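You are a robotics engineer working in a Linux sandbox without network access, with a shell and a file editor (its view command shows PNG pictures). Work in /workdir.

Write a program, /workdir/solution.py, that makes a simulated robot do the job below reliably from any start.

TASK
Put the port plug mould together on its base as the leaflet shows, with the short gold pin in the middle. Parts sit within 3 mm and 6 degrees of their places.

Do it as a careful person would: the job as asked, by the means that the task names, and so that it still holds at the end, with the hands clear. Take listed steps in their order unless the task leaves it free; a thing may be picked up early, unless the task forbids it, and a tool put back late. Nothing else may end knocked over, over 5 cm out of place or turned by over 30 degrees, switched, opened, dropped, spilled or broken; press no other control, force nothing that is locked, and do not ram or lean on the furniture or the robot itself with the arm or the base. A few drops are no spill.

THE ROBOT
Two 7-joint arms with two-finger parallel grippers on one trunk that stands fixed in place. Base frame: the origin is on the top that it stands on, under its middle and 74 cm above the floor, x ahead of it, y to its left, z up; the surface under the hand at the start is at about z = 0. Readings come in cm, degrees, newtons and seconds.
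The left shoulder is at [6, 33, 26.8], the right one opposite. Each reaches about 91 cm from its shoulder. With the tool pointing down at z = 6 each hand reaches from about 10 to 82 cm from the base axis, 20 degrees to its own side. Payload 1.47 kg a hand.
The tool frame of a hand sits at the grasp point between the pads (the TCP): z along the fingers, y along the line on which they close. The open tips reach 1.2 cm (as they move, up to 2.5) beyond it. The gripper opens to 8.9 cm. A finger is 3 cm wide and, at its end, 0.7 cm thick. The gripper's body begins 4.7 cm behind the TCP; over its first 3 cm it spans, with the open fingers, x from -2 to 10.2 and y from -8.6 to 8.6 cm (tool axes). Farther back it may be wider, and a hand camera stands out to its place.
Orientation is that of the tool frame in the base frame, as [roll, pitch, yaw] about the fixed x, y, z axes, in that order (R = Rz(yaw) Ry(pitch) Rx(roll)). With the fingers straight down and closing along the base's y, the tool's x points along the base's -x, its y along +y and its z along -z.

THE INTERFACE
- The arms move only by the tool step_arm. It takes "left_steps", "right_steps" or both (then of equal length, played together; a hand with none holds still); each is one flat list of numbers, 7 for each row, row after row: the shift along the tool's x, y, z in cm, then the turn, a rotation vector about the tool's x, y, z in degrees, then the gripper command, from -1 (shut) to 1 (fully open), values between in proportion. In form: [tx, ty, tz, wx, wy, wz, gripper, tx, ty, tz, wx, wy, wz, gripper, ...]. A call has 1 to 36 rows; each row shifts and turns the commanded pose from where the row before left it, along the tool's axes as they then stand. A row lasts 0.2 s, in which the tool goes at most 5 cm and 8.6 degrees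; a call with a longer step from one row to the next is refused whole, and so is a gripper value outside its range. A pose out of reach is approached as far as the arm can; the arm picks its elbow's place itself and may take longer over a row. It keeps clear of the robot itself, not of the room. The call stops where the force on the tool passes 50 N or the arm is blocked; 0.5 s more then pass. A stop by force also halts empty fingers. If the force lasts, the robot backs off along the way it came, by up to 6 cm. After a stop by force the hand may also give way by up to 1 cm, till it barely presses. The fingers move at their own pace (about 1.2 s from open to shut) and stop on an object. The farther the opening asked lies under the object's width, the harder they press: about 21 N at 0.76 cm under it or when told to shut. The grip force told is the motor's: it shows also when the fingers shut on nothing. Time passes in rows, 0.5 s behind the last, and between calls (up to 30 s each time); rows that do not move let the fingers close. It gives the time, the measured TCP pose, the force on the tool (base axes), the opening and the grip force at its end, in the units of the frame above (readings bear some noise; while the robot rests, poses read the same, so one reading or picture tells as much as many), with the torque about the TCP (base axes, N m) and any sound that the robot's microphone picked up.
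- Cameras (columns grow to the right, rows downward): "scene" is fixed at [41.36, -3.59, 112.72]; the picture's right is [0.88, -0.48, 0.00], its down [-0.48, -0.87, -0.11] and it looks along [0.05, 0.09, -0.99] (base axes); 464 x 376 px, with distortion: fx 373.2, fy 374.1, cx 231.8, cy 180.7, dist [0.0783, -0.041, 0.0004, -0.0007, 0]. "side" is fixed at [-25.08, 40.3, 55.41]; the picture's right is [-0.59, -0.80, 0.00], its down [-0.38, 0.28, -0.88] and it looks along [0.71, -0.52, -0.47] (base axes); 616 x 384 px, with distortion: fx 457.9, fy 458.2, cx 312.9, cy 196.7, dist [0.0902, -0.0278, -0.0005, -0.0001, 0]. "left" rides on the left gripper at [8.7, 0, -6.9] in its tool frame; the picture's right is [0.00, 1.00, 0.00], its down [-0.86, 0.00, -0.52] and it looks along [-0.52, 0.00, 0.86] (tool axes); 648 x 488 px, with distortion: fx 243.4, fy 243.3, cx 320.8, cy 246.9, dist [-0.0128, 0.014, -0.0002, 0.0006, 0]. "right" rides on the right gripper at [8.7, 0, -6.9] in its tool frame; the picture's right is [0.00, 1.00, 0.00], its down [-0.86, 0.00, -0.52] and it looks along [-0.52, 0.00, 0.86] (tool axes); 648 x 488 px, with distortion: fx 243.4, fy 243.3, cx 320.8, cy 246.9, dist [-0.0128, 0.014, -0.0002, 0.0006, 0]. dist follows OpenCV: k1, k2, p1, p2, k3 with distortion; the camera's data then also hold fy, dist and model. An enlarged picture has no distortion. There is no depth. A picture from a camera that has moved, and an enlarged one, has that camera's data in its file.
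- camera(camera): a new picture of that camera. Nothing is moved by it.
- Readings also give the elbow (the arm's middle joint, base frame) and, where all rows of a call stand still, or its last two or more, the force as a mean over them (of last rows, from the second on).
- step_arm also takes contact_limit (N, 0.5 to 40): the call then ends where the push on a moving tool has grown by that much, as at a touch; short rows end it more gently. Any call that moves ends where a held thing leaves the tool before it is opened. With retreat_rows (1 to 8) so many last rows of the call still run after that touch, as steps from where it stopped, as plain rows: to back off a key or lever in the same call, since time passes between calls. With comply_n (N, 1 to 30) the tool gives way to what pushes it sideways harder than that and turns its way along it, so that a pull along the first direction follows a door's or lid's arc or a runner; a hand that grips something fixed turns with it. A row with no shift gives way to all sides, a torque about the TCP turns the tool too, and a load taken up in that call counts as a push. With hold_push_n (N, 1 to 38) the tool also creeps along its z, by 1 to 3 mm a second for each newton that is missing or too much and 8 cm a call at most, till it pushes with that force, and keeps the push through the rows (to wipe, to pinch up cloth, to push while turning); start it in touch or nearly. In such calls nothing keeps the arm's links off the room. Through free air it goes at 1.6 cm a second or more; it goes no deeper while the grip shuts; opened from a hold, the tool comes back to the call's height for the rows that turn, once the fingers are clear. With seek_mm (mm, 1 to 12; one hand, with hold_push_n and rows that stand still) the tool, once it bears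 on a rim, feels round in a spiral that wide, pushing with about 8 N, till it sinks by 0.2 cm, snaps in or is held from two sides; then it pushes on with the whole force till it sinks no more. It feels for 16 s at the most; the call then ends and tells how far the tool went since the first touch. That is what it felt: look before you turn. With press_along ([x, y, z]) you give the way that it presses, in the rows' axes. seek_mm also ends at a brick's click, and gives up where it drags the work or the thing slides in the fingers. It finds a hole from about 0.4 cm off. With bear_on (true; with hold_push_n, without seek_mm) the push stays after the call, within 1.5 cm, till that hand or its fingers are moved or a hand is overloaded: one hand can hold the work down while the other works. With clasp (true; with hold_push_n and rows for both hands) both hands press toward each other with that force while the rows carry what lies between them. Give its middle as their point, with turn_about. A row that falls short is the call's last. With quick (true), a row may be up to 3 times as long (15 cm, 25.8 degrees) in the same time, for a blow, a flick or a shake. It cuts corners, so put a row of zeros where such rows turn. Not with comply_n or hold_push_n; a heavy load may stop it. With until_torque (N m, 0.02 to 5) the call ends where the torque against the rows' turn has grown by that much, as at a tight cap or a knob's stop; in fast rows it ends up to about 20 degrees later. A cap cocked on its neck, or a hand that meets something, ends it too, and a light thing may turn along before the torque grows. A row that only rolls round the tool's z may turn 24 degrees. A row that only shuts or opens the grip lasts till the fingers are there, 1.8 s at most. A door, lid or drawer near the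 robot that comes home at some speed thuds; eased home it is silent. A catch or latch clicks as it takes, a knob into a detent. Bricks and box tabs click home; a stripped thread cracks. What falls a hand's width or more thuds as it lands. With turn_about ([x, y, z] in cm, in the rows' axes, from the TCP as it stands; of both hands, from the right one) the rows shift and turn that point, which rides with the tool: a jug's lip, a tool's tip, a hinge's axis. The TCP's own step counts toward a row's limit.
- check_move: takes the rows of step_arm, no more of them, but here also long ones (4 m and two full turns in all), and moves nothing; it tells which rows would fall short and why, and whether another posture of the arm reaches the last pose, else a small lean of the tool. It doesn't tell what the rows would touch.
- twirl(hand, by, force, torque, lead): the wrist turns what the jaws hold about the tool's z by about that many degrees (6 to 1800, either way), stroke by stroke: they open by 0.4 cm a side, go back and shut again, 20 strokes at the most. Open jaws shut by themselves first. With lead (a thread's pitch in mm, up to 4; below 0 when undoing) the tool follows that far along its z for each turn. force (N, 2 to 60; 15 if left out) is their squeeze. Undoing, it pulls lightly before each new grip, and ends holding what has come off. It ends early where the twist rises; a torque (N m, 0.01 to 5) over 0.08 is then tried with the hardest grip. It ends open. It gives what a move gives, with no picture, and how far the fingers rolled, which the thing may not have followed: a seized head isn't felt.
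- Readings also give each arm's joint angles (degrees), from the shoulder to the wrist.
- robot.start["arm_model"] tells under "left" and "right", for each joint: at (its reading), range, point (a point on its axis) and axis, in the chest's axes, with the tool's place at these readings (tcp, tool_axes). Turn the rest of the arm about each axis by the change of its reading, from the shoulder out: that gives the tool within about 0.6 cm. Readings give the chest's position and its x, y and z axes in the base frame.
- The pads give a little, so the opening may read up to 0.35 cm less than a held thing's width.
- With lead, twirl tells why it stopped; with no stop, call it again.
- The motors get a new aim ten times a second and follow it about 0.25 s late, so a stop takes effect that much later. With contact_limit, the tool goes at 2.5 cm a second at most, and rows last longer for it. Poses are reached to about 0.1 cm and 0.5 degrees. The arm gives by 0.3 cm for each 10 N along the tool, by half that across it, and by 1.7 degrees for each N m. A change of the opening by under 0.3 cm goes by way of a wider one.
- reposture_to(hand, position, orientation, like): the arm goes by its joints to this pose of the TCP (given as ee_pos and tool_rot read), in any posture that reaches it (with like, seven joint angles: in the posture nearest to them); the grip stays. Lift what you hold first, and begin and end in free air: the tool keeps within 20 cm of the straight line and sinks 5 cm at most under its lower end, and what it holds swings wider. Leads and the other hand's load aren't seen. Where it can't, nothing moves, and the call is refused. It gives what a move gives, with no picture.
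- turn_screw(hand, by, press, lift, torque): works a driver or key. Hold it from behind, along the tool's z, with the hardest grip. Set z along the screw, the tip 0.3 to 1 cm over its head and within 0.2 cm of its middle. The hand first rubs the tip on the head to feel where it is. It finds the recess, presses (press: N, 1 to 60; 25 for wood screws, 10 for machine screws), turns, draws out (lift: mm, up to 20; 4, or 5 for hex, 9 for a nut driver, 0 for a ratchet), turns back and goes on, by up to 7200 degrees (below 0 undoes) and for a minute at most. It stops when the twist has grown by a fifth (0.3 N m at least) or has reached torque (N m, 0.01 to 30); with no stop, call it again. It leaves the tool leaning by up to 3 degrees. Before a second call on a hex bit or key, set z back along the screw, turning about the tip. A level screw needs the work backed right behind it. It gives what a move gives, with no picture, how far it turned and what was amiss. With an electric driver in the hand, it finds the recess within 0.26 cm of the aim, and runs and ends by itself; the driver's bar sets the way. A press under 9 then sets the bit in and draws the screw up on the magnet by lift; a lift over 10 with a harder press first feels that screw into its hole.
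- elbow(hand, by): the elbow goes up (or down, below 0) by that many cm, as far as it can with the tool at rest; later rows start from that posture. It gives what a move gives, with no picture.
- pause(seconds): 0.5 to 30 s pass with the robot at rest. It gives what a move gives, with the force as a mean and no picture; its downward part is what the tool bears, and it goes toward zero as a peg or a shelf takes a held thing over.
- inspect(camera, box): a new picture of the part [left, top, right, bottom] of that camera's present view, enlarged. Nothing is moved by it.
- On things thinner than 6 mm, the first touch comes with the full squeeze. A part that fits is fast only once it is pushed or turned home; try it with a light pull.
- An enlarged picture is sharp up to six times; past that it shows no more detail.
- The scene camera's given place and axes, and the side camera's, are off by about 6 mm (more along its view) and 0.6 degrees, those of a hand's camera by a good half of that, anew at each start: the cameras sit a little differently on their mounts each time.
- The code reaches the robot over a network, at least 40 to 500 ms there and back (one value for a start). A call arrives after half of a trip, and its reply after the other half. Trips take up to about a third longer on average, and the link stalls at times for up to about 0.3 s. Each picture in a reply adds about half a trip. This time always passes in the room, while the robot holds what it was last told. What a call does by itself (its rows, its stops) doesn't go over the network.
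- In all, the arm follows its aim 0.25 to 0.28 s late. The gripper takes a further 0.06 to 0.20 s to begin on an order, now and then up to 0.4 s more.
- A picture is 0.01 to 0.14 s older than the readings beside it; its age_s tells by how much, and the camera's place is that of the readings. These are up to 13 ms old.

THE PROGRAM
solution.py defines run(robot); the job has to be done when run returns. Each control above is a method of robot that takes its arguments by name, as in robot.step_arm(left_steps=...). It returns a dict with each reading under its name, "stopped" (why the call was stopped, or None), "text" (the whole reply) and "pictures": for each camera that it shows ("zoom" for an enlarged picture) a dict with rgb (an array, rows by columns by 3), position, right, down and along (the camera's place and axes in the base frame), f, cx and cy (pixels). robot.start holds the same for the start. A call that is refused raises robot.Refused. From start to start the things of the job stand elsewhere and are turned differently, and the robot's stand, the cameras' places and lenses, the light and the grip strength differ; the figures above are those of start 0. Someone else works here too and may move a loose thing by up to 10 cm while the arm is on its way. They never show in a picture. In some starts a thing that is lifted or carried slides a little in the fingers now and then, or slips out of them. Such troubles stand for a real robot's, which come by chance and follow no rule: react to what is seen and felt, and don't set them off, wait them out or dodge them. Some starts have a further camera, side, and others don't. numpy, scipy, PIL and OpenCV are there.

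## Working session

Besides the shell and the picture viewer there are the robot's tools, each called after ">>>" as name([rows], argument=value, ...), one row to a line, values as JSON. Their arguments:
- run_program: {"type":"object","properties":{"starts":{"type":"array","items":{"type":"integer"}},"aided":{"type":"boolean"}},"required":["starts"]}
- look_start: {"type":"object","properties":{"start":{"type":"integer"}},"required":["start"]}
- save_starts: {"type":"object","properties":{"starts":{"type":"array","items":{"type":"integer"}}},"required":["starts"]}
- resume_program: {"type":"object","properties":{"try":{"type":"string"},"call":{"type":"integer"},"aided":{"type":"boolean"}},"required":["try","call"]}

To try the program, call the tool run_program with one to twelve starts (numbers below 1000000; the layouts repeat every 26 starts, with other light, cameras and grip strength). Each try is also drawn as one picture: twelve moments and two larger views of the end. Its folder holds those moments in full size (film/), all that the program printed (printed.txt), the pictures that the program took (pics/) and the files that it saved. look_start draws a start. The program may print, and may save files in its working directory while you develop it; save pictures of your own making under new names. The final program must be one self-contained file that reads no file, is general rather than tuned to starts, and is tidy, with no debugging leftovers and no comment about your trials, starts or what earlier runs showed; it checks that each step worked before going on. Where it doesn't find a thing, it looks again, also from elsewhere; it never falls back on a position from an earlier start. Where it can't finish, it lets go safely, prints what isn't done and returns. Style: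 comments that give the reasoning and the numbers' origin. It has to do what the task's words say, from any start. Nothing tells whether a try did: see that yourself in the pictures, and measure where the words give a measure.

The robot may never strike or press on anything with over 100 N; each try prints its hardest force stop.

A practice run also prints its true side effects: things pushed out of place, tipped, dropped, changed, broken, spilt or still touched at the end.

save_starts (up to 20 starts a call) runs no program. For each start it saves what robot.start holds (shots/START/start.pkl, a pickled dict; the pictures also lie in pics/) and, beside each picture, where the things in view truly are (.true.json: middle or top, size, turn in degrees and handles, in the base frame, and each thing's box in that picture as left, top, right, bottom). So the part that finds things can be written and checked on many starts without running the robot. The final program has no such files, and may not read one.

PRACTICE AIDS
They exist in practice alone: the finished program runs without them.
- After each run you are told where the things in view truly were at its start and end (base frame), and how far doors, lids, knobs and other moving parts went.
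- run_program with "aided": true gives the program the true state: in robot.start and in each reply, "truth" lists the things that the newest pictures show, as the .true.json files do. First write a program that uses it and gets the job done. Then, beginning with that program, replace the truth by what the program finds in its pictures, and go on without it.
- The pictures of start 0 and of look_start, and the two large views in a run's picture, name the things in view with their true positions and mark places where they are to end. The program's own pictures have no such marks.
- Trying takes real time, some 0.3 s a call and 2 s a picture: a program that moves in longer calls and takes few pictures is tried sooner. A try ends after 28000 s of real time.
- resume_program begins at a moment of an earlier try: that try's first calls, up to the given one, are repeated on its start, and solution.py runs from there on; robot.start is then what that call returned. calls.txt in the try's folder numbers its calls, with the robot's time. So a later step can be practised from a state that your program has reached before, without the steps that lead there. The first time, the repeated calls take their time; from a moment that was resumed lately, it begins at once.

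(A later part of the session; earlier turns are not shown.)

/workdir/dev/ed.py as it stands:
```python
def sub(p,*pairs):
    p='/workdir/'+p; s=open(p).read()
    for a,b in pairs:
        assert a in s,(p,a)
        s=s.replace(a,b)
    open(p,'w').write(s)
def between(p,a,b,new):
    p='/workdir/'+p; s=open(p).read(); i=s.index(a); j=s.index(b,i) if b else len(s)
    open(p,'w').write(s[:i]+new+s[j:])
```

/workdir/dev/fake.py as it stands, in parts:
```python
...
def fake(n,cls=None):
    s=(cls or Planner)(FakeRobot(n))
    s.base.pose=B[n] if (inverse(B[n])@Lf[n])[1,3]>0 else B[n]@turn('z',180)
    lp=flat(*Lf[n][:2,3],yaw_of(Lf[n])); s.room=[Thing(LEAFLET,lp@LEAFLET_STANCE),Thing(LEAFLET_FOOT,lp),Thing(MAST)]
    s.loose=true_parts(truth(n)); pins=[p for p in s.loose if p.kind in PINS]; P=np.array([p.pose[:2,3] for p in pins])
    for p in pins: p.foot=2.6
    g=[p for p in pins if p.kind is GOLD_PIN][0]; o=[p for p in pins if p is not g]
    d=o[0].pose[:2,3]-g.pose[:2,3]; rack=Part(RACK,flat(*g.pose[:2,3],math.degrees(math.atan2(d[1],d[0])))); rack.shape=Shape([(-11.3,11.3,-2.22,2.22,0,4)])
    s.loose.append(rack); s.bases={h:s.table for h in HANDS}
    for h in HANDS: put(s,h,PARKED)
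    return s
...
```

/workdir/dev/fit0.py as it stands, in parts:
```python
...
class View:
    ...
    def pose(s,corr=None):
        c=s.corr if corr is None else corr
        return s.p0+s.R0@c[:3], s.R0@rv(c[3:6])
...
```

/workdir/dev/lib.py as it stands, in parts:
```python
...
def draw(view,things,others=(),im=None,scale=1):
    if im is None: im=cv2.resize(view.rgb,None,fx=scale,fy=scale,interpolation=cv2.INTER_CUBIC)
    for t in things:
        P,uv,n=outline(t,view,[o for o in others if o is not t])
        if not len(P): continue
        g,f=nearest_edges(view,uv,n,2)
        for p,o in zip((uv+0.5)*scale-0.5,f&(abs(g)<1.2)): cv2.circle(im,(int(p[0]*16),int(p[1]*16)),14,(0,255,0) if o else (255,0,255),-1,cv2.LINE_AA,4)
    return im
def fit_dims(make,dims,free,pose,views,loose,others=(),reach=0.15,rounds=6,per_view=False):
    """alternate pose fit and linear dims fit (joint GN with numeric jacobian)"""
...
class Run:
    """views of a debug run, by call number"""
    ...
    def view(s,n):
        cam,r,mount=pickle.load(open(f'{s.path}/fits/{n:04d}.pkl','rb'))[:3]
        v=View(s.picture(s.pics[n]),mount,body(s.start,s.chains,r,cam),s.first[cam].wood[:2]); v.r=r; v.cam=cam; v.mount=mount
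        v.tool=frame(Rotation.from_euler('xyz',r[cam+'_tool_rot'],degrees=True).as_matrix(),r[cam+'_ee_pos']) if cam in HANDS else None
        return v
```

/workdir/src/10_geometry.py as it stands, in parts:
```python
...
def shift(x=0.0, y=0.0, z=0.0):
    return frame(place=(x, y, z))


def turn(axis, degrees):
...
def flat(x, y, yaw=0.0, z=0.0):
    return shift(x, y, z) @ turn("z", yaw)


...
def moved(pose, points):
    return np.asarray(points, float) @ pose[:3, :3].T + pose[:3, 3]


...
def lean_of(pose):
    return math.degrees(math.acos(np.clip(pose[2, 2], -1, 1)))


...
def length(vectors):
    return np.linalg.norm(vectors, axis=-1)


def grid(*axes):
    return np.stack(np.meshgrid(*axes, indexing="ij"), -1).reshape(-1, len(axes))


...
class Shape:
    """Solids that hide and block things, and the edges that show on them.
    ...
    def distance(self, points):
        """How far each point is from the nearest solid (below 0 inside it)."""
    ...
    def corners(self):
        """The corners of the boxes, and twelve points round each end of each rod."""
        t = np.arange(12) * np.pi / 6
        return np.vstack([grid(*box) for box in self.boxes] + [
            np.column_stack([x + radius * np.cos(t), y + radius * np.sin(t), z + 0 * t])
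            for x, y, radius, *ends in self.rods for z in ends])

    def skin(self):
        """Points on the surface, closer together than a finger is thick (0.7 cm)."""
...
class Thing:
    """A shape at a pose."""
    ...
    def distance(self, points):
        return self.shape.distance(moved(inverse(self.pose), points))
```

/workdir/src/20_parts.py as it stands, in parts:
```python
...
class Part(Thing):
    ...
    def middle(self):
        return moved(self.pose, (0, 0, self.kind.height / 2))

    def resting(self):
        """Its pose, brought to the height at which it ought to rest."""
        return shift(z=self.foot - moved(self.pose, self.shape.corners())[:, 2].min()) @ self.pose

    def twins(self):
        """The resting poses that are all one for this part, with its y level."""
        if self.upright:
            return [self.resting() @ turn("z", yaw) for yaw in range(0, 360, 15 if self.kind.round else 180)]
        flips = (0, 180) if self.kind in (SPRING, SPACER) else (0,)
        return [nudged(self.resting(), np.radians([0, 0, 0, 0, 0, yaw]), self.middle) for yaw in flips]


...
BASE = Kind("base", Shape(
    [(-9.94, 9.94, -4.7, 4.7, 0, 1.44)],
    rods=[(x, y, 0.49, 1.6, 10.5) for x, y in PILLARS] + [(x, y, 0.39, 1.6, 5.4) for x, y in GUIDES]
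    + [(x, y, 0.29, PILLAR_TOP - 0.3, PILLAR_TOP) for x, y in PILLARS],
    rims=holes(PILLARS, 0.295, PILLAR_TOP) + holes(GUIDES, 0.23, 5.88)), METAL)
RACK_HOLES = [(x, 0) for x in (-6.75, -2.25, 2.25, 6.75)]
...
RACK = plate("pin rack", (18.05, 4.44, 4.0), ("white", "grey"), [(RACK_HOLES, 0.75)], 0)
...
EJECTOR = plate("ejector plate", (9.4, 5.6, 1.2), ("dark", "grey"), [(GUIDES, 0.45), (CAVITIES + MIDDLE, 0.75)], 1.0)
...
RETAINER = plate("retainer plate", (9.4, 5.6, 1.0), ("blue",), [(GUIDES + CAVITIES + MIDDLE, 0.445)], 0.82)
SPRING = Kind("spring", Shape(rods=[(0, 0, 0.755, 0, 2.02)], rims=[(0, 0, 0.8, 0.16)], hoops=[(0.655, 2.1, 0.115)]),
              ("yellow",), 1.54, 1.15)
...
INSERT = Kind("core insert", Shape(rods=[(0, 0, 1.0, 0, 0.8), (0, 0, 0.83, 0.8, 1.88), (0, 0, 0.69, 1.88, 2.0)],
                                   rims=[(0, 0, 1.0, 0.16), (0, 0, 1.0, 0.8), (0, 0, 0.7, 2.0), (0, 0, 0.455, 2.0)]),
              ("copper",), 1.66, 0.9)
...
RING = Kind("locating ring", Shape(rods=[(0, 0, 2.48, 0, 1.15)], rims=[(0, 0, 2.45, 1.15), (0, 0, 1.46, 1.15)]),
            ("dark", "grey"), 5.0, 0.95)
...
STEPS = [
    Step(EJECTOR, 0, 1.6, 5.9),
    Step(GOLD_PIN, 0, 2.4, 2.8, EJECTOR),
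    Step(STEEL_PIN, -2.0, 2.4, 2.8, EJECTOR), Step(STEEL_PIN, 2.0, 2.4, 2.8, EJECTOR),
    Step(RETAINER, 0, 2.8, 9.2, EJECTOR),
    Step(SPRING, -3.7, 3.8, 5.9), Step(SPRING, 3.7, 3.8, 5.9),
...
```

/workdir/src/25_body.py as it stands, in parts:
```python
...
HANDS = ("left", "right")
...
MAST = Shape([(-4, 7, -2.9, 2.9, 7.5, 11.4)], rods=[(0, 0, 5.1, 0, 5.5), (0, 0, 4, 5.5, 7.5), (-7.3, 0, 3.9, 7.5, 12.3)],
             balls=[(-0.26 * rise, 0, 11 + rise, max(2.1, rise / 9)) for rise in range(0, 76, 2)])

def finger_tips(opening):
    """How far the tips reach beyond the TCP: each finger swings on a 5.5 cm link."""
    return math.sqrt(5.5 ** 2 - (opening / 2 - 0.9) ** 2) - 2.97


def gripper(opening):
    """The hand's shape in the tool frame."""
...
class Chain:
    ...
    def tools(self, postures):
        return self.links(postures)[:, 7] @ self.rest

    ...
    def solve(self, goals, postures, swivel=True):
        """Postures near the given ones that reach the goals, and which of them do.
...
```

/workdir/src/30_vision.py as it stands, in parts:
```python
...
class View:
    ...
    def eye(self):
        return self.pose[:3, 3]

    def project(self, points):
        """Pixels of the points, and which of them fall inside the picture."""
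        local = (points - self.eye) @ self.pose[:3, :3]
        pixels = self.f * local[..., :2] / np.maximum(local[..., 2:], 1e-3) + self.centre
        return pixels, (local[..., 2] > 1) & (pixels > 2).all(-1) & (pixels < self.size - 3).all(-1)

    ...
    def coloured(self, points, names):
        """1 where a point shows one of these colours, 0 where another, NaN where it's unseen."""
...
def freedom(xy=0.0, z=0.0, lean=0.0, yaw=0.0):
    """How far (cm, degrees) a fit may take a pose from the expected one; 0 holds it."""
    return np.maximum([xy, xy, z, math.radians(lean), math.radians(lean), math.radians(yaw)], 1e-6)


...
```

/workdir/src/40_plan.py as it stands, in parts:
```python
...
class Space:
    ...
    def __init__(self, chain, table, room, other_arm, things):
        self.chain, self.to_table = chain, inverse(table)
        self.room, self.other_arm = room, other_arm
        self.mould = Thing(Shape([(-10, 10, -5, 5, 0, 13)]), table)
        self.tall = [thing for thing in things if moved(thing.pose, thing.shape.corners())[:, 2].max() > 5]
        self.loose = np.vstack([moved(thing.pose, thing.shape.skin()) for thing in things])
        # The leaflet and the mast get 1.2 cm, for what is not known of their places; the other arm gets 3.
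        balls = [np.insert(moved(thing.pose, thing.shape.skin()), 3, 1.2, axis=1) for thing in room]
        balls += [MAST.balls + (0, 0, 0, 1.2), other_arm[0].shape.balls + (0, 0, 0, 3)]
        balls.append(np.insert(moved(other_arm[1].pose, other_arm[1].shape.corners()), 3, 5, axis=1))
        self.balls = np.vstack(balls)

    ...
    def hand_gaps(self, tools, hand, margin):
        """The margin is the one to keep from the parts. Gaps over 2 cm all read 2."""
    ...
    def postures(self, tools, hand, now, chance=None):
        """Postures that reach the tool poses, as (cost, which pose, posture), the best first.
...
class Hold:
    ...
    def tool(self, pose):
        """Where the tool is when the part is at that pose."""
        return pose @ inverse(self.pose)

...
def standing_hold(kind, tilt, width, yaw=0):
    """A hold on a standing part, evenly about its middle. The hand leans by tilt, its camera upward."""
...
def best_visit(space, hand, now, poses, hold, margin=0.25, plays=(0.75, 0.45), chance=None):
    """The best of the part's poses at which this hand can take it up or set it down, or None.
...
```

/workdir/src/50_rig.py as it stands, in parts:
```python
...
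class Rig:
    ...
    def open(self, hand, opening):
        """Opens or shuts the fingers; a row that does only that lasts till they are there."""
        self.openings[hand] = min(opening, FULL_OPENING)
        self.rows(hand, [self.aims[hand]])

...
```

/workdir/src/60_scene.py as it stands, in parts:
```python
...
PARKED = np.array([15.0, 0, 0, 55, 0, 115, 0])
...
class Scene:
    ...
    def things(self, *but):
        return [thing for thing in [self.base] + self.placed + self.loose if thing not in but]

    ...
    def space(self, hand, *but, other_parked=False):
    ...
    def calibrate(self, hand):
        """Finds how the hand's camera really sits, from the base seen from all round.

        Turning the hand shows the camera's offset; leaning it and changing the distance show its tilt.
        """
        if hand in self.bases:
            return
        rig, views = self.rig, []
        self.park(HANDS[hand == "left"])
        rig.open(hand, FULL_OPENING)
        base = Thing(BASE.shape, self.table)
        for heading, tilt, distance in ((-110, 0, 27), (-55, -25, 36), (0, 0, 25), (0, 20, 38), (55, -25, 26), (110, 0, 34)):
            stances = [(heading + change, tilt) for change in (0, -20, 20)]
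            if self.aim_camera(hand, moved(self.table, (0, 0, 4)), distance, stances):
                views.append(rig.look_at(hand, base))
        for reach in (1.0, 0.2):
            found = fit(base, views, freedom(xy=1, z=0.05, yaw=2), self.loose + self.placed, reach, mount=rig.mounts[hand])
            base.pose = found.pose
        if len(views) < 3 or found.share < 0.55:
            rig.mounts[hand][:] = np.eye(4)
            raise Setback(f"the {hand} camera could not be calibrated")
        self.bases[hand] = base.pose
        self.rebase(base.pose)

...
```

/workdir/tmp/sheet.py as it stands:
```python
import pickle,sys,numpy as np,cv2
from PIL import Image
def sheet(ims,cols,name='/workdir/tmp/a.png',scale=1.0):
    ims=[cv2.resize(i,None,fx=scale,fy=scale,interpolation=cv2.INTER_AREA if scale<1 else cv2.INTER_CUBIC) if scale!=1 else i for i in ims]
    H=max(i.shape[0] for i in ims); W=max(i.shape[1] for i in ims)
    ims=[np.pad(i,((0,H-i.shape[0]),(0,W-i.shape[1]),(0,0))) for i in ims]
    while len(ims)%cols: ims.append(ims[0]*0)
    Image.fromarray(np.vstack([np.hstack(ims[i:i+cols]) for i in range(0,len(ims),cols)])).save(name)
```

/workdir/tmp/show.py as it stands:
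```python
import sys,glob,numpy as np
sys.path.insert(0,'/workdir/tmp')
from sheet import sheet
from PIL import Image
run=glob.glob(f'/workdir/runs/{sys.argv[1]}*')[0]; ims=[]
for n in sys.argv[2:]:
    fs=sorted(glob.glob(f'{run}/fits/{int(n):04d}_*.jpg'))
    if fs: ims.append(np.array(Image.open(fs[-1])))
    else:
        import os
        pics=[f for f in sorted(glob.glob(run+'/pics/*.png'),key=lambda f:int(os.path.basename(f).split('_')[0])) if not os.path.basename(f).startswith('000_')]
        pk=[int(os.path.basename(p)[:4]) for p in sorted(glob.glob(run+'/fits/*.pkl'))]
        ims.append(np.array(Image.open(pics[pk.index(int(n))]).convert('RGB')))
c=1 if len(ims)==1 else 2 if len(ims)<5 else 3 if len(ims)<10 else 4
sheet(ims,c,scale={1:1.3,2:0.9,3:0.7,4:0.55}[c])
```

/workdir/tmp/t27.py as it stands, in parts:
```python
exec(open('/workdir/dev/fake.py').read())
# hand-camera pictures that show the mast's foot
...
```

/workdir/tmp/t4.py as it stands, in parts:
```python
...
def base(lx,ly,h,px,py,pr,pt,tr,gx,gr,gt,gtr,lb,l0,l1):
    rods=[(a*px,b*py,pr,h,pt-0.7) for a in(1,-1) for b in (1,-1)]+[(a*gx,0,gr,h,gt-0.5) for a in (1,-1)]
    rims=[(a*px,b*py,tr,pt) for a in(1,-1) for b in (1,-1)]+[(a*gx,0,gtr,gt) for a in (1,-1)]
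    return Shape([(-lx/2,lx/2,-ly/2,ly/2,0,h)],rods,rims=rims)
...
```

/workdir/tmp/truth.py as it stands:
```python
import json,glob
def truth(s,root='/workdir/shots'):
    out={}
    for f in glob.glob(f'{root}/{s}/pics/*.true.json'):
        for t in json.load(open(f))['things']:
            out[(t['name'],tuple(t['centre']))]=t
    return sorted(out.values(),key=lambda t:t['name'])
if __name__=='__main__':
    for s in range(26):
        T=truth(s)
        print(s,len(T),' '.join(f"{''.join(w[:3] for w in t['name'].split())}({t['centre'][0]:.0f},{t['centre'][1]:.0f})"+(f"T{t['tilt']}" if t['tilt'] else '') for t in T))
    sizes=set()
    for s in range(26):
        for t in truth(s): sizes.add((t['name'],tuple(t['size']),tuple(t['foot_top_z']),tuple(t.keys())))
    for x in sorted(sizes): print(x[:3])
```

```bash
cd /workdir && sed -n 14,50p runs/011_start0/log.txt | cut -c1-220; sed -n 16,23p runs/011_start0/calls.txt | cut -c1-400; python3 tmp/show.py 011 17 20 22 40
```

```text
[0 t0 c2] fit base [0] (56.04,-0.19,0.02 yaw-4.4 lean0.0) d [ 0.05 -0.05  0.02] [ 0.  -0.  -0.3] share 0.31 n304
[0 t0 c2] fit base [0] (52.94,-0.14,0.02 yaw2.5 lean0.0) d [ 0.14 -0.    0.02] [ 0.   -0.    1.12] share 0.28 n347
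[0 t0 c2] fit base [0] (48.84,0.70,0.20 yaw0.0 lean0.0) d [-0.12  0.2   0.2 ] [-0.    0.   -1.33] share 0.88 n363
[0 t0 c2] fit base [0] (48.81,0.72,0.26 yaw-0.0 lean0.0) d [ 0.31 -0.24  0.26] [-0.    0.    1.34] share 0.88 n363
[0 t0 c2] fit base [0] (22.64,49.09,-0.03 yaw89.4 lean0.0) d [-0.01 -0.09 -0.03] [ 0.   -0.    0.81] share 0.09 n287
[0 t0 c2] fit base [0] (23.90,49.08,-0.03 yaw89.2 lean0.0) d [-0.06 -0.1  -0.03] [ 0.   -0.    0.61] share 0.09 n305
[0 t0 c2] fit base [0] (21.64,49.09,-0.02 yaw89.5 lean0.0) d [-0.03 -0.08 -0.02] [ 0.   -0.    0.82] share 0.10 n233
[0 t0 c2] fit base [0] (43.72,48.88,-0.01 yaw92.4 lean0.0) d [ 0.01  0.02 -0.01] [-0.    0.   -1.67] share 0.17 n359
[0 t0 c2] fit base [0] (42.35,48.91,-0.05 yaw89.3 lean0.0) d [ 0.13 -0.16 -0.05] [ 0.   -0.    0.71] share 0.16 n365
[0 t0 c2] fit base [0] (40.53,48.84,-0.05 yaw94.4 lean0.0) d [ 0.03 -0.01 -0.05] [-0.    0.    0.34] share 0.18 n362
[0 t0 c2] fit base [0] (27.08,-12.80,-0.08 yaw-12.2 lean0.0) d [-0.18 -0.04 -0.08] [-0.    0.    0.09] share 0.26 n338
[0 t0 c3] fit base [0] (27.65,-14.24,0.10 yaw-18.0 lean0.0) d [-0.09 -0.28  0.1 ] [ 0.    0.   -2.99] share 0.28 n352
[0 t0 c3] fit base [0] (27.91,-14.90,-0.05 yaw-12.6 lean0.0) d [-0.07  0.02 -0.05] [-0.    0.   -3.03] share 0.28 n338
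[0 t0 c3] fit base [0] (36.64,-31.17,-0.04 yaw102.0 lean0.0) d [ 0.2   0.17 -0.04] [ 0.    0.   -0.26] share 0.35 n352
[0 t0 c3] fit base [0] (37.19,-30.78,-0.05 yaw92.8 lean0.0) d [-0.09 -0.   -0.05] [ 0.   -0.    1.39] share 0.38 n356
[0 t0 c3] fit base [0] (37.63,-31.66,0.05 yaw96.6 lean0.0) d [ 0.07 -0.03  0.05] [-0.   -0.    2.52] share 0.29 n342
[0 t0 c3] fit base [0] (34.33,-51.94,0.05 yaw-14.2 lean0.0) d [-0.06 -0.12  0.05] [0.   0.   0.78] share 0.06 n341
[0 t0 c3] fit base [0] (33.48,-51.04,-0.12 yaw-1.8 lean0.0) d [ 0.    0.18 -0.12] [-0.    0.    2.29] share 0.08 n354
[0 t0 c3] fit base [0] (35.91,-51.41,-0.08 yaw-5.0 lean0.0) d [-0.    0.11 -0.08] [-0.   -0.   -0.95] share 0.08 n367
[0 t0 c3] fit other [0, 0, 0] (52.61,-21.67,-0.09 yaw-178.6 lean61.2) d [0.3  0.71 0.  ] [-0.    0.   -1.85] share 0.54 n217
[1 t7 c3] swing r x1 (45.24,-22.50,59.14 yaw15.1 lean10.1) off [-0.01 -0.03  0.03] q [ 22   0  -7  55   0 115   0] dq [ 7  0 -7  0  0  0  0] F [-0.8, -1.5, 0.7] w 8.86 
[2 t7 c3] rows l n1  (36.26,14.81,35.02 yaw-180.0 lean0.0) off [ 0.    0.   -0.01] [0. 0. 0.] F [-0.5, -0.8, 0.6] w 8.88 q [  59  -26  -21  120   -9   85 -140] 
[3 t9 c3] swing l x1 (46.14,-3.72,19.75 yaw-126.8 lean0.1) off [ 0.02  0.   -0.12] q [ 42  16   1 102   0  62 -84] dq [-1  0  1  0  0  0  0] F [-0.8, -0.1, 0.0] w 8.88 
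[5 t11 c3] swing l x1 (42.22,-17.20,21.10 yaw-112.0 lean25.1) off [-0.01  0.01 -0.02] q [ 63  50  -3  46 -17 100 -51] dq [ 1  0 -3  0  2  0 -1] F [-0.4, -0.4, -0.6] w 8.88 
[7 t13 c3] swing l x1 (51.68,-2.87,18.12 yaw-57.0 lean0.1) off [ 0.01  0.03 -0.04] q [ 39  23  -1  94   0  63 -19] dq [ 1  0 -1  0  0  0  0] F [-0.8, 0.7, 0.6] w 8.88 
[9 t14 c3] swing l x1 (50.52,-0.17,31.53 yaw-36.9 lean20.2) off [-0.05  0.04  0.02] q [ 39   0  -2 110   0  50   0] dq [ 2  0 -2  0  0  0  0] F [0.2, 0.0, 1.0] w 8.88 
[11 t16 c3] swing l x1 (57.73,7.47,15.50 yaw38.4 lean25.1) off [ 0.07  0.04 -0.04] q [18 36  0 80 21 80 50] dq [0 0 0 0 0 0 0] F [-0.6, 0.3, -0.5] w 8.88 
[13 t18 c3] swing l x1 (54.44,7.88,25.87 yaw53.2 lean0.3) off [-0.02  0.01  0.  ] q [27 14  0 95  0 71 81] dq [0 0 0 0 0 0 0] F [-0.5, 0.4, 0.5] w 8.88 
[14 t18 c4] fit base [4, 6, 8, 10, 12, 14] (49.54,0.62,-0.20 yaw-179.9 lean0.0) d [0.33 0.01 0.13] [-0.    0.   -0.18] share 0.78 n2218 [-0.19  0.12  0.85] [-0.26  0.11 -0.04]
[14 t18 c4] fit base [4, 6, 8, 10, 12, 14] (49.54,0.63,-0.09 yaw-180.0 lean0.0) d [0.   0.01 0.11] [ 0.    0.   -0.04] share 0.80 n2215 [-0.21  0.15  0.75] [-0.37  0.15 -0.02]
[15 t20 c4] rows l n1  (54.46,7.85,25.82 yaw53.1 lean0.1) off [ 0.   -0.02 -0.05] [ 0.08 -0.06 -0.08] F [0.5, -0.7, -0.2] w 2.98 q [27 14  0 95  0 71 81] 
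[16 t22 c4] swing l x1 (13.01,-5.01,22.26 yaw-23.8 lean20.0) off [ 0.15  0.02 -0.03] q [ 68  -5   3 123  15  76  42] dq [-3  0  3  0  0  0 -1] F [0.6, -0.8, -0.5] w 2.98 
[17 t22 c4] mastpic left 90 -20
[18 t22 c5] REFUSED reposture_to it found no way there; nothing moved
[18 t22 c5] swing l x1 (13.01,-5.01,22.26 yaw-23.8 lean20.0) off [ 0.15  0.02 -0.03] q [ 68  -5   3 123  15  76  42] dq [-24  99  -8 -41  24  47  52] F [0.6, -0.8, -0.5] w 2.98 it found no way there; nothing moved
[18 t22 c5] SETBACK it found no way there; nothing moved
[19 t27 c5] swing l x1 (3.60,6.33,25.75 yaw66.3 lean0.2) off [-0.03 -0.03 -0.03] q [ 70 -45  19 147  14  77 147] dq [ 2  0 -1  0 -1  0  1] F [0.3, -0.2, -0.6] w 2.98 
16 22.3 s reposture_to
17 22.3 s inspect
18 27.1 s reposture_to
19 27.1 s inspect
20 31.5 s reposture_to
21 31.5 s inspect
22 33.6 s reposture_to
23 35.4 s reposture_to
```

View /workdir/tmp/a.png

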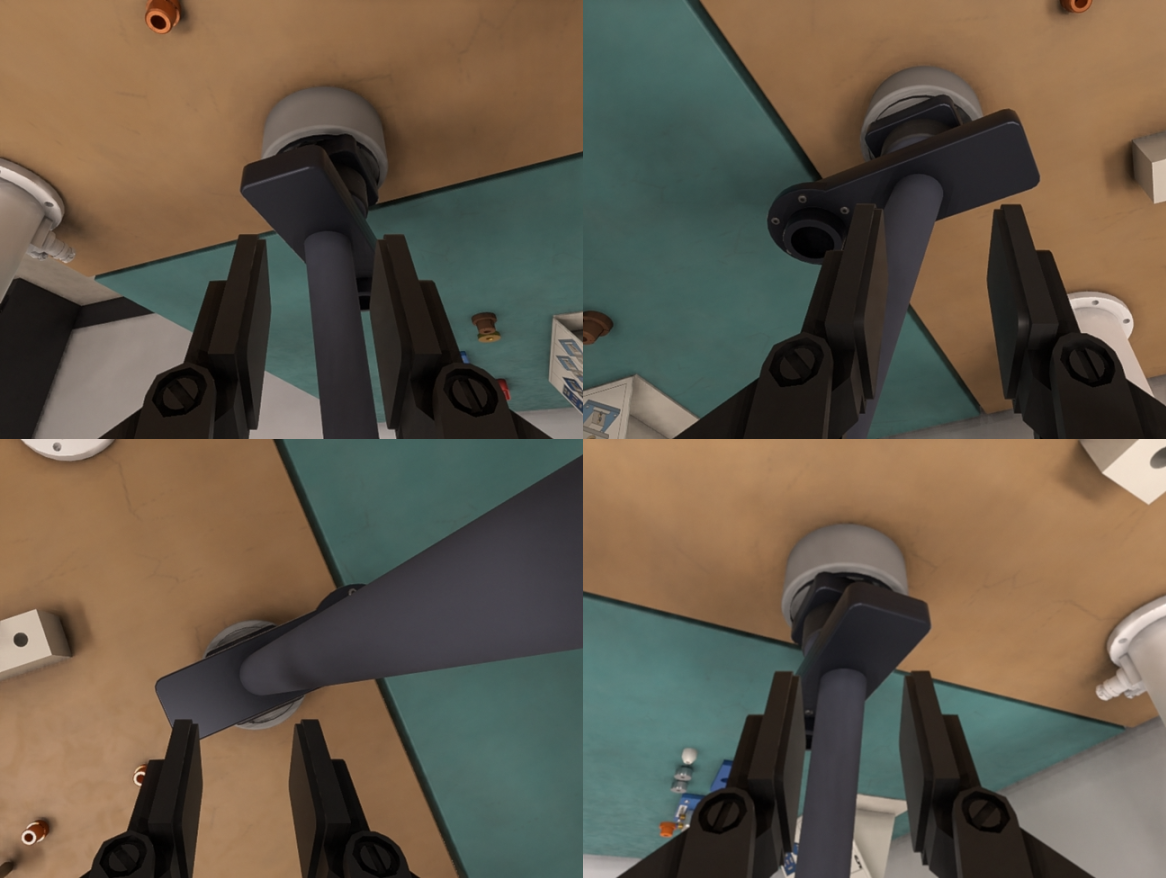

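```bash
cd /workdir && export OMP_NUM_THREADS=1 && cat > tmp/t28.py <<'EOF'
exec(open('/workdir/dev/lib.py').read())
R=Run('011'); V=[R.view(n) for n in (17,20,22,40)]
def tri(obs):
    A=np.zeros((3,3)); b=np.zeros(3)
    for i,(x,y) in obs:
        v=V[i]; d=v.pose[:3,:3]@np.append((np.array([x,y])/0.9-v.centre)/v.f,1); d/=length(d); M=np.eye(3)-np.outer(d,d); A+=M; b+=M@v.eye
    return np.linalg.solve(A,b)
print('front left top',tri([(0,(241,192)),(1,(1041-583,183)),(2,(180,746-439)),(3,(846,599-439))][:2]))
def mast(x1,w,z0,z1,r,h): return Shape([(-4,x1,-w,w,z0,z1)],rods=[(0,0,r,0,h)],rims=[(0,0,r,h),(0,0,r,0.16)])
for v in V: v.blockers=v.blockers[1:]
d,p=fit_dims(mast,dict(x1=6.6,w=2.5,z0=9.6,z1=10.9,r=4.8,h=4.2),['x1','w','z0','z1','r','h'],np.eye(4),V,freedom(xy=.05),reach=0.6,rounds=8)
ims=[]
for v in V:
    im=draw(v,[Thing(mast(**d),p[0])],scale=2); uv=(v.project(np.array([[0,0,7.]]))[0][0]*2).astype(int)
    ims.append(np.pad(im,((400,400),(400,400),(0,0)))[uv[1]+150:uv[1]+650,uv[0]+70:uv[0]+730])
sheet(ims,2)
EOF
python3 tmp/t28.py
```

```text
front left top [ 8.093  0.469 12.961]
mast {'x1': 6.947, 'w': 2.639, 'z0': 10.103, 'z1': 10.562, 'r': 4.963, 'h': 4.473} mad 0.59 at [ 0.032  0.021 -0.   ] -0.0
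```

View /workdir/tmp/a.png

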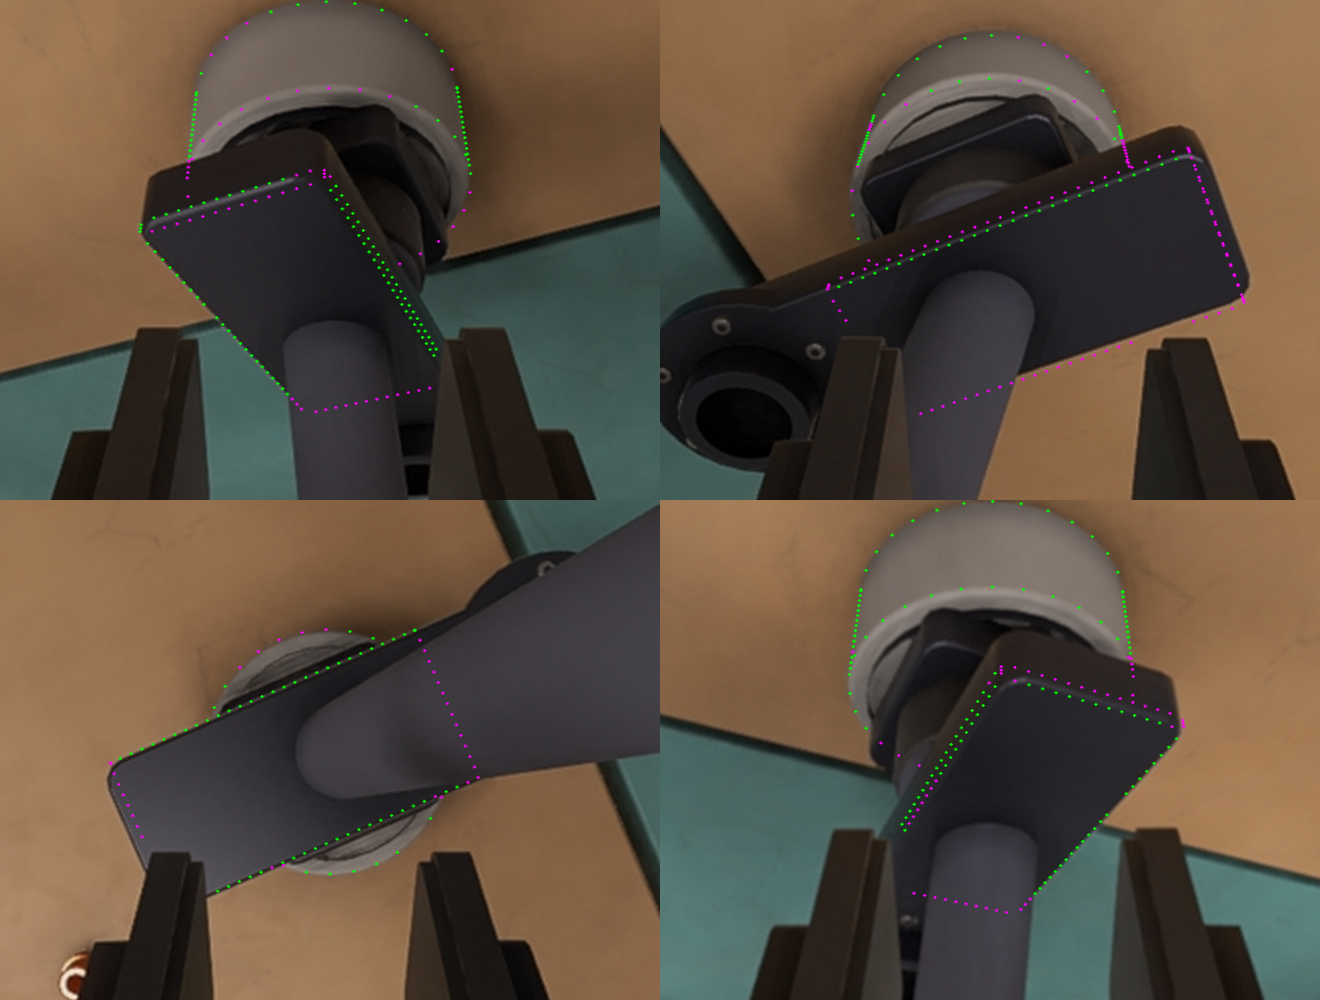

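```bash
cd /workdir && export OMP_NUM_THREADS=1 && cat > tmp/t28.py <<'EOF'
exec(open('/workdir/dev/lib.py').read())
R=Run('011'); V=[R.view(n) for n in (17,20,22,40)]
def mast(x1,w,z0,z1,r): return Shape([(-5,x1,-w,w,z0,z1)],rods=[(0,0,r,z1,z1+15)],rims=[(0,0,r,z1)])
for v in V: v.blockers=v.blockers[1:]
d,p=fit_dims(mast,dict(x1=7,w=2.4,z0=-1.5,z1=0,r=1.7),['x1','w','z0','z1','r'],shift(0,0,10.7)@turn('y',-15),V,freedom(xy=.5,lean=3),reach=0.6,rounds=8)
print(p[0],lean_of(p[0]))
ims=[]
for v in V:
    im=draw(v,[Thing(mast(**d),p[0]),Thing(Shape([(-3.6,3.6,-3,3,4.6,5.8)]))],scale=2); uv=(v.project(np.array([[0,0,7.]]))[0][0]*2).astype(int)
    ims.append(np.pad(im,((400,400),(400,400),(0,0)))[uv[1]+150:uv[1]+650,uv[0]+70:uv[0]+730])
sheet(ims,2)
print(moved(p[0],mast(**d).corners()[:8]))
EOF
python3 tmp/t28.py
```

```text
mast {'x1': 7.0, 'w': 2.4, 'z0': -1.5, 'z1': -0.0, 'r': 1.602} mad 0.2 at [-0.347  0.081 10.7  ] -0.02
[[ 0.968  0.    -0.252 -0.347]
 [-0.     1.    -0.001  0.081]
 [ 0.252  0.001  0.968 10.7  ]
 [ 0.     0.     0.     1.   ]] 14.579794183507735
[[-4.809 -2.316  7.987]
 [-5.186 -2.318  9.439]
 [-4.809  2.484  7.992]
 [-5.186  2.482  9.444]
 [ 6.805 -2.32  11.008]
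 [ 6.427 -2.321 12.459]
 [ 6.805  2.48  11.013]
 [ 6.427  2.479 12.465]]
```

View /workdir/tmp/a.png

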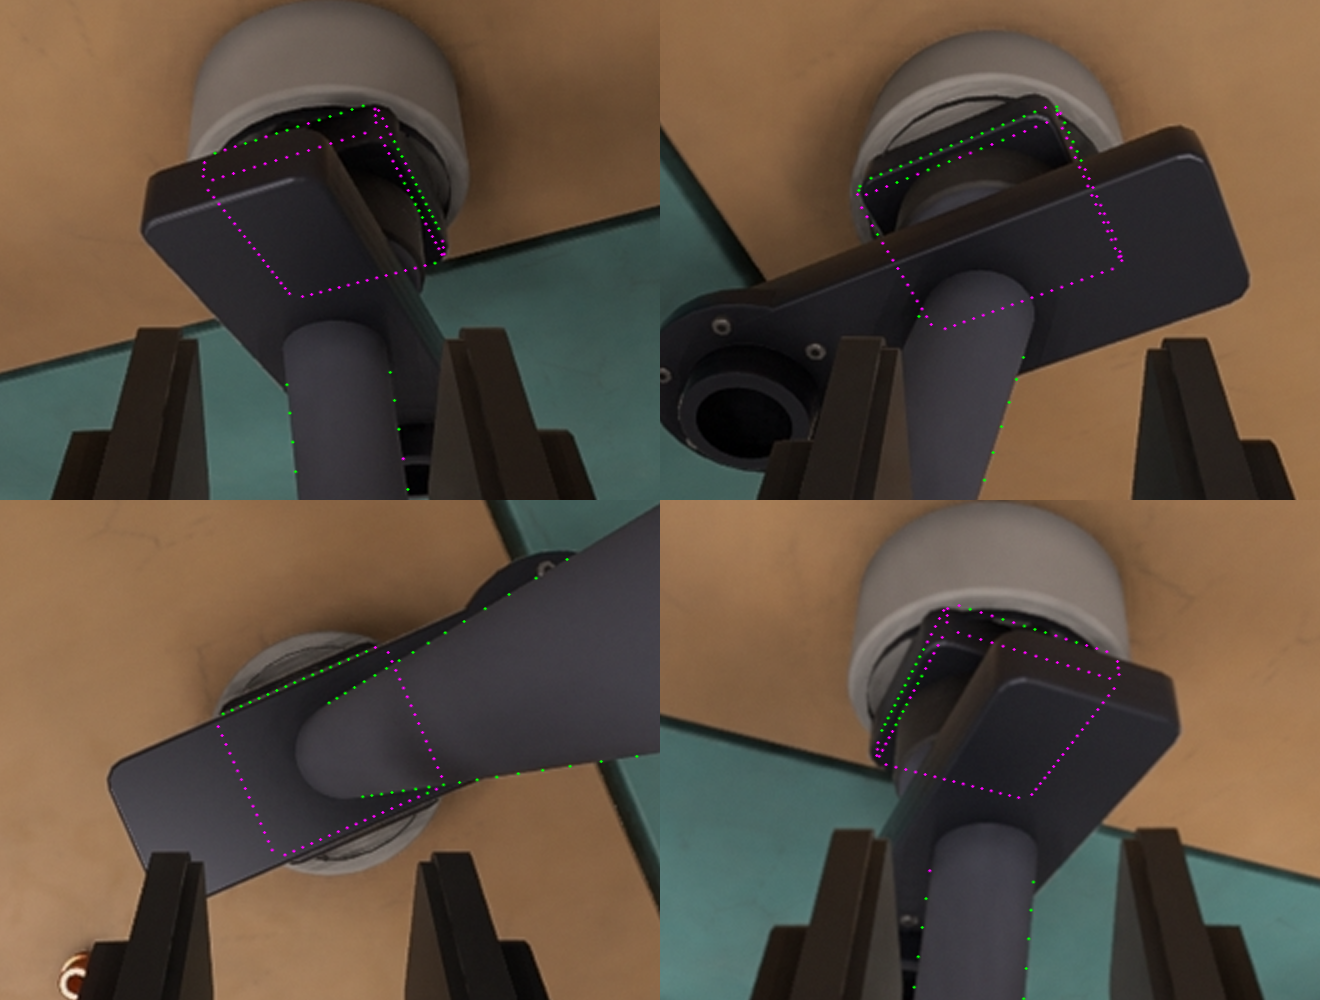

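```bash
cd /workdir && export OMP_NUM_THREADS=1 && sed -i 's/z0=-1.5,z1=0,r=1.7/z0=8.9,z1=10.4,r=1.6/; s/shift(0,0,10.7)@turn(.y.,-15)/shift(2.35,0,0.6)@turn("y",-14.6)/; s/freedom(xy=.5,lean=3)/freedom(xy=.2,lean=1)/' tmp/t28.py && python3 tmp/t28.py; grep -n "MAST" src/*.py
```

```text
mast {'x1': 7.449, 'w': 2.578, 'z0': 8.694, 'z1': 10.134, 'r': 1.588} mad 0.55 at [2.287 0.09  0.6  ] -0.02
[[ 0.968 -0.    -0.249  2.287]
 [-0.     1.    -0.001  0.09 ]
 [ 0.249  0.001  0.968  0.6  ]
 [ 0.     0.     0.     1.   ]] 14.42650977133961
[[-4.721 -2.497  7.771]
 [-5.08  -2.499  9.166]
 [-4.722  2.66   7.777]
 [-5.08   2.658  9.172]
 [ 7.335 -2.501 10.872]
 [ 6.976 -2.502 12.267]
 [ 7.335  2.656 10.879]
 [ 6.976  2.654 12.273]]
src/25_body.py:21:MAST = Shape([(-4, 7, -2.9, 2.9, 7.5, 11.4)], rods=[(0, 0, 5.1, 0, 5.5), (0, 0, 4, 5.5, 7.5), (-7.3, 0, 3.9, 7.5, 12.3)],
src/40_plan.py:23:        balls += [MAST.balls + (0, 0, 0, 1.2), other_arm[0].shape.balls + (0, 0, 0, 3)]
src/50_rig.py:17:        self.screens = [Thing(MAST)]    # fixed things that stand in the cameras' way
src/60_scene.py:104:                self.room = [Thing(LEAFLET, leaflet @ LEAFLET_STANCE), Thing(LEAFLET_FOOT, leaflet), Thing(MAST)]
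```

View /workdir/tmp/a.png

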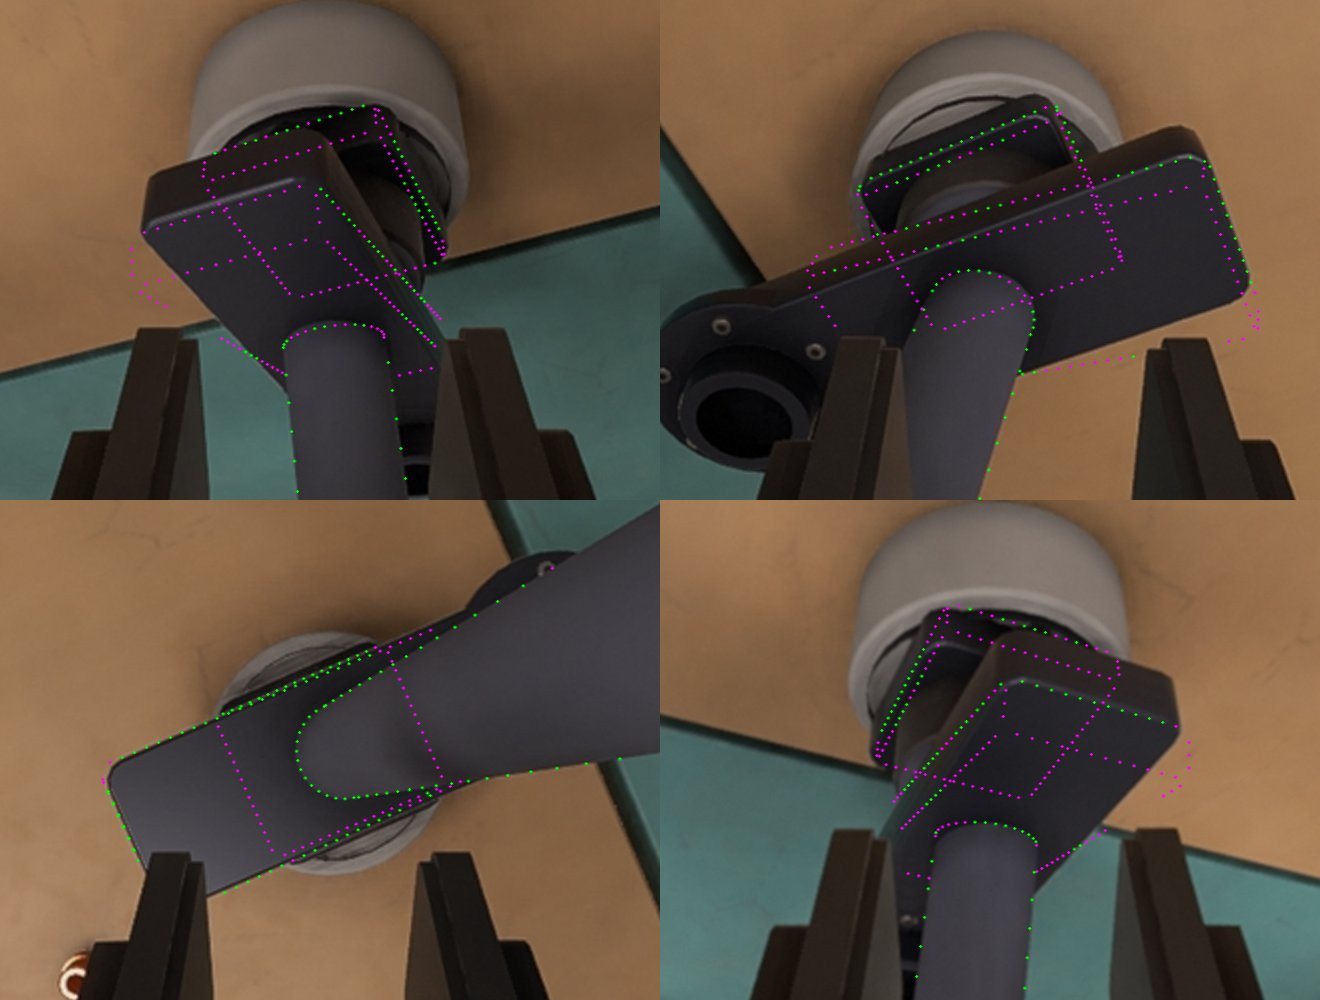

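```bash
cd /workdir && export OMP_NUM_THREADS=1 && python3 - <<'EOF'
exec(open('dev/ed.py').read())
between('src/25_body.py','MAST = ','def finger_tips','''MAST = Shape([(-4, 7.35, -2.65, 2.65, 8.8, 10.9), (-3.7, 3.7, -3.1, 3.1, 4.5, 6.4)],
             rods=[(0, 0, 5.0, 0, 4.5), (0, 0, 2.8, 6.4, 8.8), (-7.3, 0, 3.9, 7.5, 12.3)],
             balls=[(-0.3 - 0.26 * rise, 0, 11 + rise, max(2.1, rise / 9)) for rise in range(0, 76, 2)])


''')
sub('src/40_plan.py',("""        # The leaflet and the mast get 1.2 cm, for what is not known of their places; the other arm gets 3.
        balls = [np.insert(moved(thing.pose, thing.shape.skin()), 3, 1.2, axis=1) for thing in room]
""","""        # The margins stand for what is not known of the places: of the mast, the leaflet and the other arm.
        balls = [np.insert(moved(thing.pose, thing.shape.skin()), 3, 0.5 if thing.shape is MAST else 1.2, axis=1)
                 for thing in room]
"""))
sub('src/60_scene.py',("base = Thing(BASE.shape, self.table)","base = Thing(BASE.shape, self.base.resting())"))
sub('dev/fake.py',("""rack=Part(RACK,flat(*g.pose[:2,3],math.degrees(math.atan2(d[1],d[0])))); rack.shape=Shape([(-11.3,11.3,-2.22,2.22,0,4)])
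""","""d/=length(d); V=s.rig.first.values()
    cands=[Part(RACK,flat(*(P.mean(0)+k*d),math.degrees(math.atan2(d[1],d[0])))) for k in (-2.25,-.75,.75,2.25)]
    cands=[c for c in cands if all(min(length(moved(c.pose,(x,0,0))[:2]-p) for x,_ in RACK_HOLES)<0.5 for p in P)]
    rack=max(cands,key=lambda c:sum(np.nansum(v.coloured(moved(c.pose,grid([-8,-7,7,8],[-1.5,1.5],[4])),('white','grey'))-.5) for v in V))
"""))
EOF
cat > tmp/t29.py <<'EOF'
exec(open('/workdir/dev/fake.py').read())
for n,kind,xy in ((5,SPRING,(4,-7)),(9,SPRING,(7,3)),(9,SPRING,(3,-7)),(9,RING,(4,-21)),(18,INSERT,(6,-4)),(5,INSERT,(46,-18)),(19,SPRING,(33,-10)),(2,EJECTOR,(15,4)),(21,RETAINER,(10,7)),(1,EJECTOR,(3,-16)),(4,EJECTOR,(0,21)),(8,RETAINER,(4,18))):
    s=fake(n); part=min(s.loose,key=lambda p:length(p.pose[:2,3]-xy)); order=[st.kind for st in STEPS]
    s.loose=[p for p in s.loose if p.kind is RACK or order.index(p.kind)>=order.index(kind)]
    print('==',n,kind.name,part.pose[:2,3],'nearest',min((round(float(t.distance(part.middle[None])[0]),1),getattr(getattr(t,'kind',0),'name','room')) for t in s.things(part)+s.room))
    for hand in HANDS:
        S=s.space(hand,part,other_parked=True); row=[]
        for tilt in (0,15,-15,30,-30,45,60,70):
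            hold=standing_hold(kind,tilt,kind.width); tools=np.array([hold.tool(p) for p in part.twins()]); sh=gripper(kind.width+.9)
            g=S.hand_gaps(tools,sh,.25)>0
            a=len(S.postures(tools[g],sh,PARKED)); b=len(S.postures(tools[g],sh,PARKED,s.chance))
            v=best_visit(S,hand,PARKED,part.twins(),hold); w=best_visit(S,hand,PARKED,part.twins(),hold,chance=s.chance)
            row.append(f't{tilt}:{g.sum()}/{a}/{b}'+'V'*bool(v)+'W'*bool(w))
        print('  ',hand,*row)
EOF
python3 tmp/t29.py
```

```text
== 5 spring [ 4.4 -6.7] nearest (3.0, 'room')
   left t0:0/0/0 t15:0/0/0 t-15:3/12/202VW t30:0/0/0 t-30:1/0/0 t45:2/3/61VW t60:0/0/0 t70:0/0/0
   right t0:0/0/0 t15:0/0/0 t-15:3/0/1W t30:0/0/0 t-30:1/0/0 t45:2/0/1 t60:0/0/0 t70:0/0/0
== 9 spring [7.4 2.6] nearest (2.8, 'room')
   left t0:0/0/0 t15:0/0/0 t-15:0/0/0 t30:0/0/0 t-30:2/13/323VW t45:2/4/107VW t60:0/0/0 t70:0/0/0
   right t0:0/0/0 t15:0/0/0 t-15:0/0/0 t30:0/0/0 t-30:2/12/335VW t45:2/4/138VW t60:0/0/0 t70:0/0/0
== 9 spring [ 3.3 -6.8] nearest (2.6, 'room')
   left t0:0/0/0 t15:0/0/0 t-15:2/6/150VW t30:0/0/0 t-30:1/0/0 t45:0/0/0 t60:0/0/0 t70:0/0/0
   right t0:0/0/0 t15:0/0/0 t-15:2/0/1W t30:0/0/0 t-30:1/0/0 t45:0/0/0 t60:0/0/0 t70:0/0/0
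== 9 locating ring [  3.8 -20.8] nearest (9.2, 'pin rack')
   left t0:0/0/0 t15:0/0/0 t-15:4/0/0 t30:0/0/0 t-30:3/8/46 t45:3/0/0 t60:0/0/0 t70:0/0/0
   right t0:24/0/0 t15:24/0/0 t-15:24/0/0 t30:24/0/0 t-30:21/22/61 t45:24/1/1 t60:16/0/1 t70:0/0/0
== 18 core insert [ 6.2 -4.1] nearest (2.4, 'room')
   left t0:0/0/0 t15:0/0/0 t-15:0/0/0 t30:0/0/0 t-30:0/0/0 t45:0/0/0 t60:0/0/0 t70:0/0/0
   right t0:0/0/0 t15:0/0/0 t-15:0/0/0 t30:0/0/0 t-30:0/0/0 t45:0/0/0 t60:0/0/0 t70:0/0/0
== 5 core insert [ 45.6 -18. ] nearest (5.3, 'room')
   left t0:18/103/283VW t15:24/138/283VW t-15:16/92/297VW t30:18/83/206VW t-30:12/54/227VW t45:14/26/79VW t60:5/0/0 t70:4/0/0
   right t0:18/89/281VW t15:24/90/202VW t-15:16/78/270VW t30:18/51/162VW t-30:12/59/269VW t45:14/17/85VW t60:5/0/2W t70:4/0/0
== 19 spring [ 33.4 -10.1] nearest (3.1, 'pin rack')
   left t0:24/122/291VW t15:17/85/277VW t-15:16/88/327VW t30:15/71/234VW t-30:12/67/270VW t45:10/32/149VW t60:1/0/0 t70:0/0/0
   right t0:24/144/307VW t15:17/57/180VW t-15:16/83/272VW t30:15/41/149VW t-30:12/72/347VW t45:10/14/99VW t60:1/0/0 t70:0/0/0
== 2 ejector plate [15.1  3.7] nearest (4.8, 'cover plate')
   left t0:2/8/173VW t15:2/1/14 t-15:2/7/157VW t30:2/0/8W t-30:2/6/168VW t45:2/0/0 t60:2/0/0W t70:0/0/0
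   right t0:2/7/206VW t15:2/1/24W t-15:2/6/162VW t30:2/2/73VW t-30:2/7/162VW t45:2/1/57W t60:2/0/4 t70:0/0/0
== 21 retainer plate [10.1  7. ] nearest (7.3, 'room')
   left t0:0/0/0 t15:1/6/322 t-15:1/6/309 t30:1/6/323VW t-30:1/7/319VW t45:1/1/42VW t60:1/1/37VW t70:0/0/0
   right t0:0/0/0 t15:1/6/330VW t-15:1/6/323VW t30:1/6/312VW t-30:1/6/312VW t45:1/5/258VW t60:1/2/141VW t70:0/0/0
== 1 ejector plate [  3.1 -15.6] nearest (10.5, 'cavity plate')
   left t0:1/0/0 t15:2/3/37 t-15:0/0/0 t30:1/0/0 t-30:0/0/0 t45:0/0/0 t60:0/0/0 t70:0/0/0
   right t0:2/0/0 t15:2/0/6 t-15:1/0/0 t30:2/0/0 t-30:1/0/0 t45:1/0/0 t60:1/0/0 t70:0/0/0
== 4 ejector plate [ 0.1 21. ] nearest (7.6, 'retainer plate')
   left t0:2/0/0 t15:2/0/0 t-15:2/0/0 t30:2/0/6 t-30:2/5/150 t45:2/0/0 t60:2/0/0 t70:0/0/0
   right t0:0/0/0 t15:0/0/0 t-15:0/0/0 t30:0/0/0 t-30:1/3/95 t45:1/0/0 t60:1/0/0 t70:0/0/0
== 8 retainer plate [ 4.5 18.5] nearest (14.0, 'room')
   left t0:2/0/0 t15:2/0/0 t-15:2/0/0 t30:2/0/0 t-30:1/0/0 t45:2/0/0 t60:1/0/0 t70:0/0/0
   right t0:0/0/0 t15:0/0/0 t-15:1/0/0 t30:0/0/0 t-30:0/0/0 t45:1/0/0 t60:0/0/0 t70:0/0/0
```

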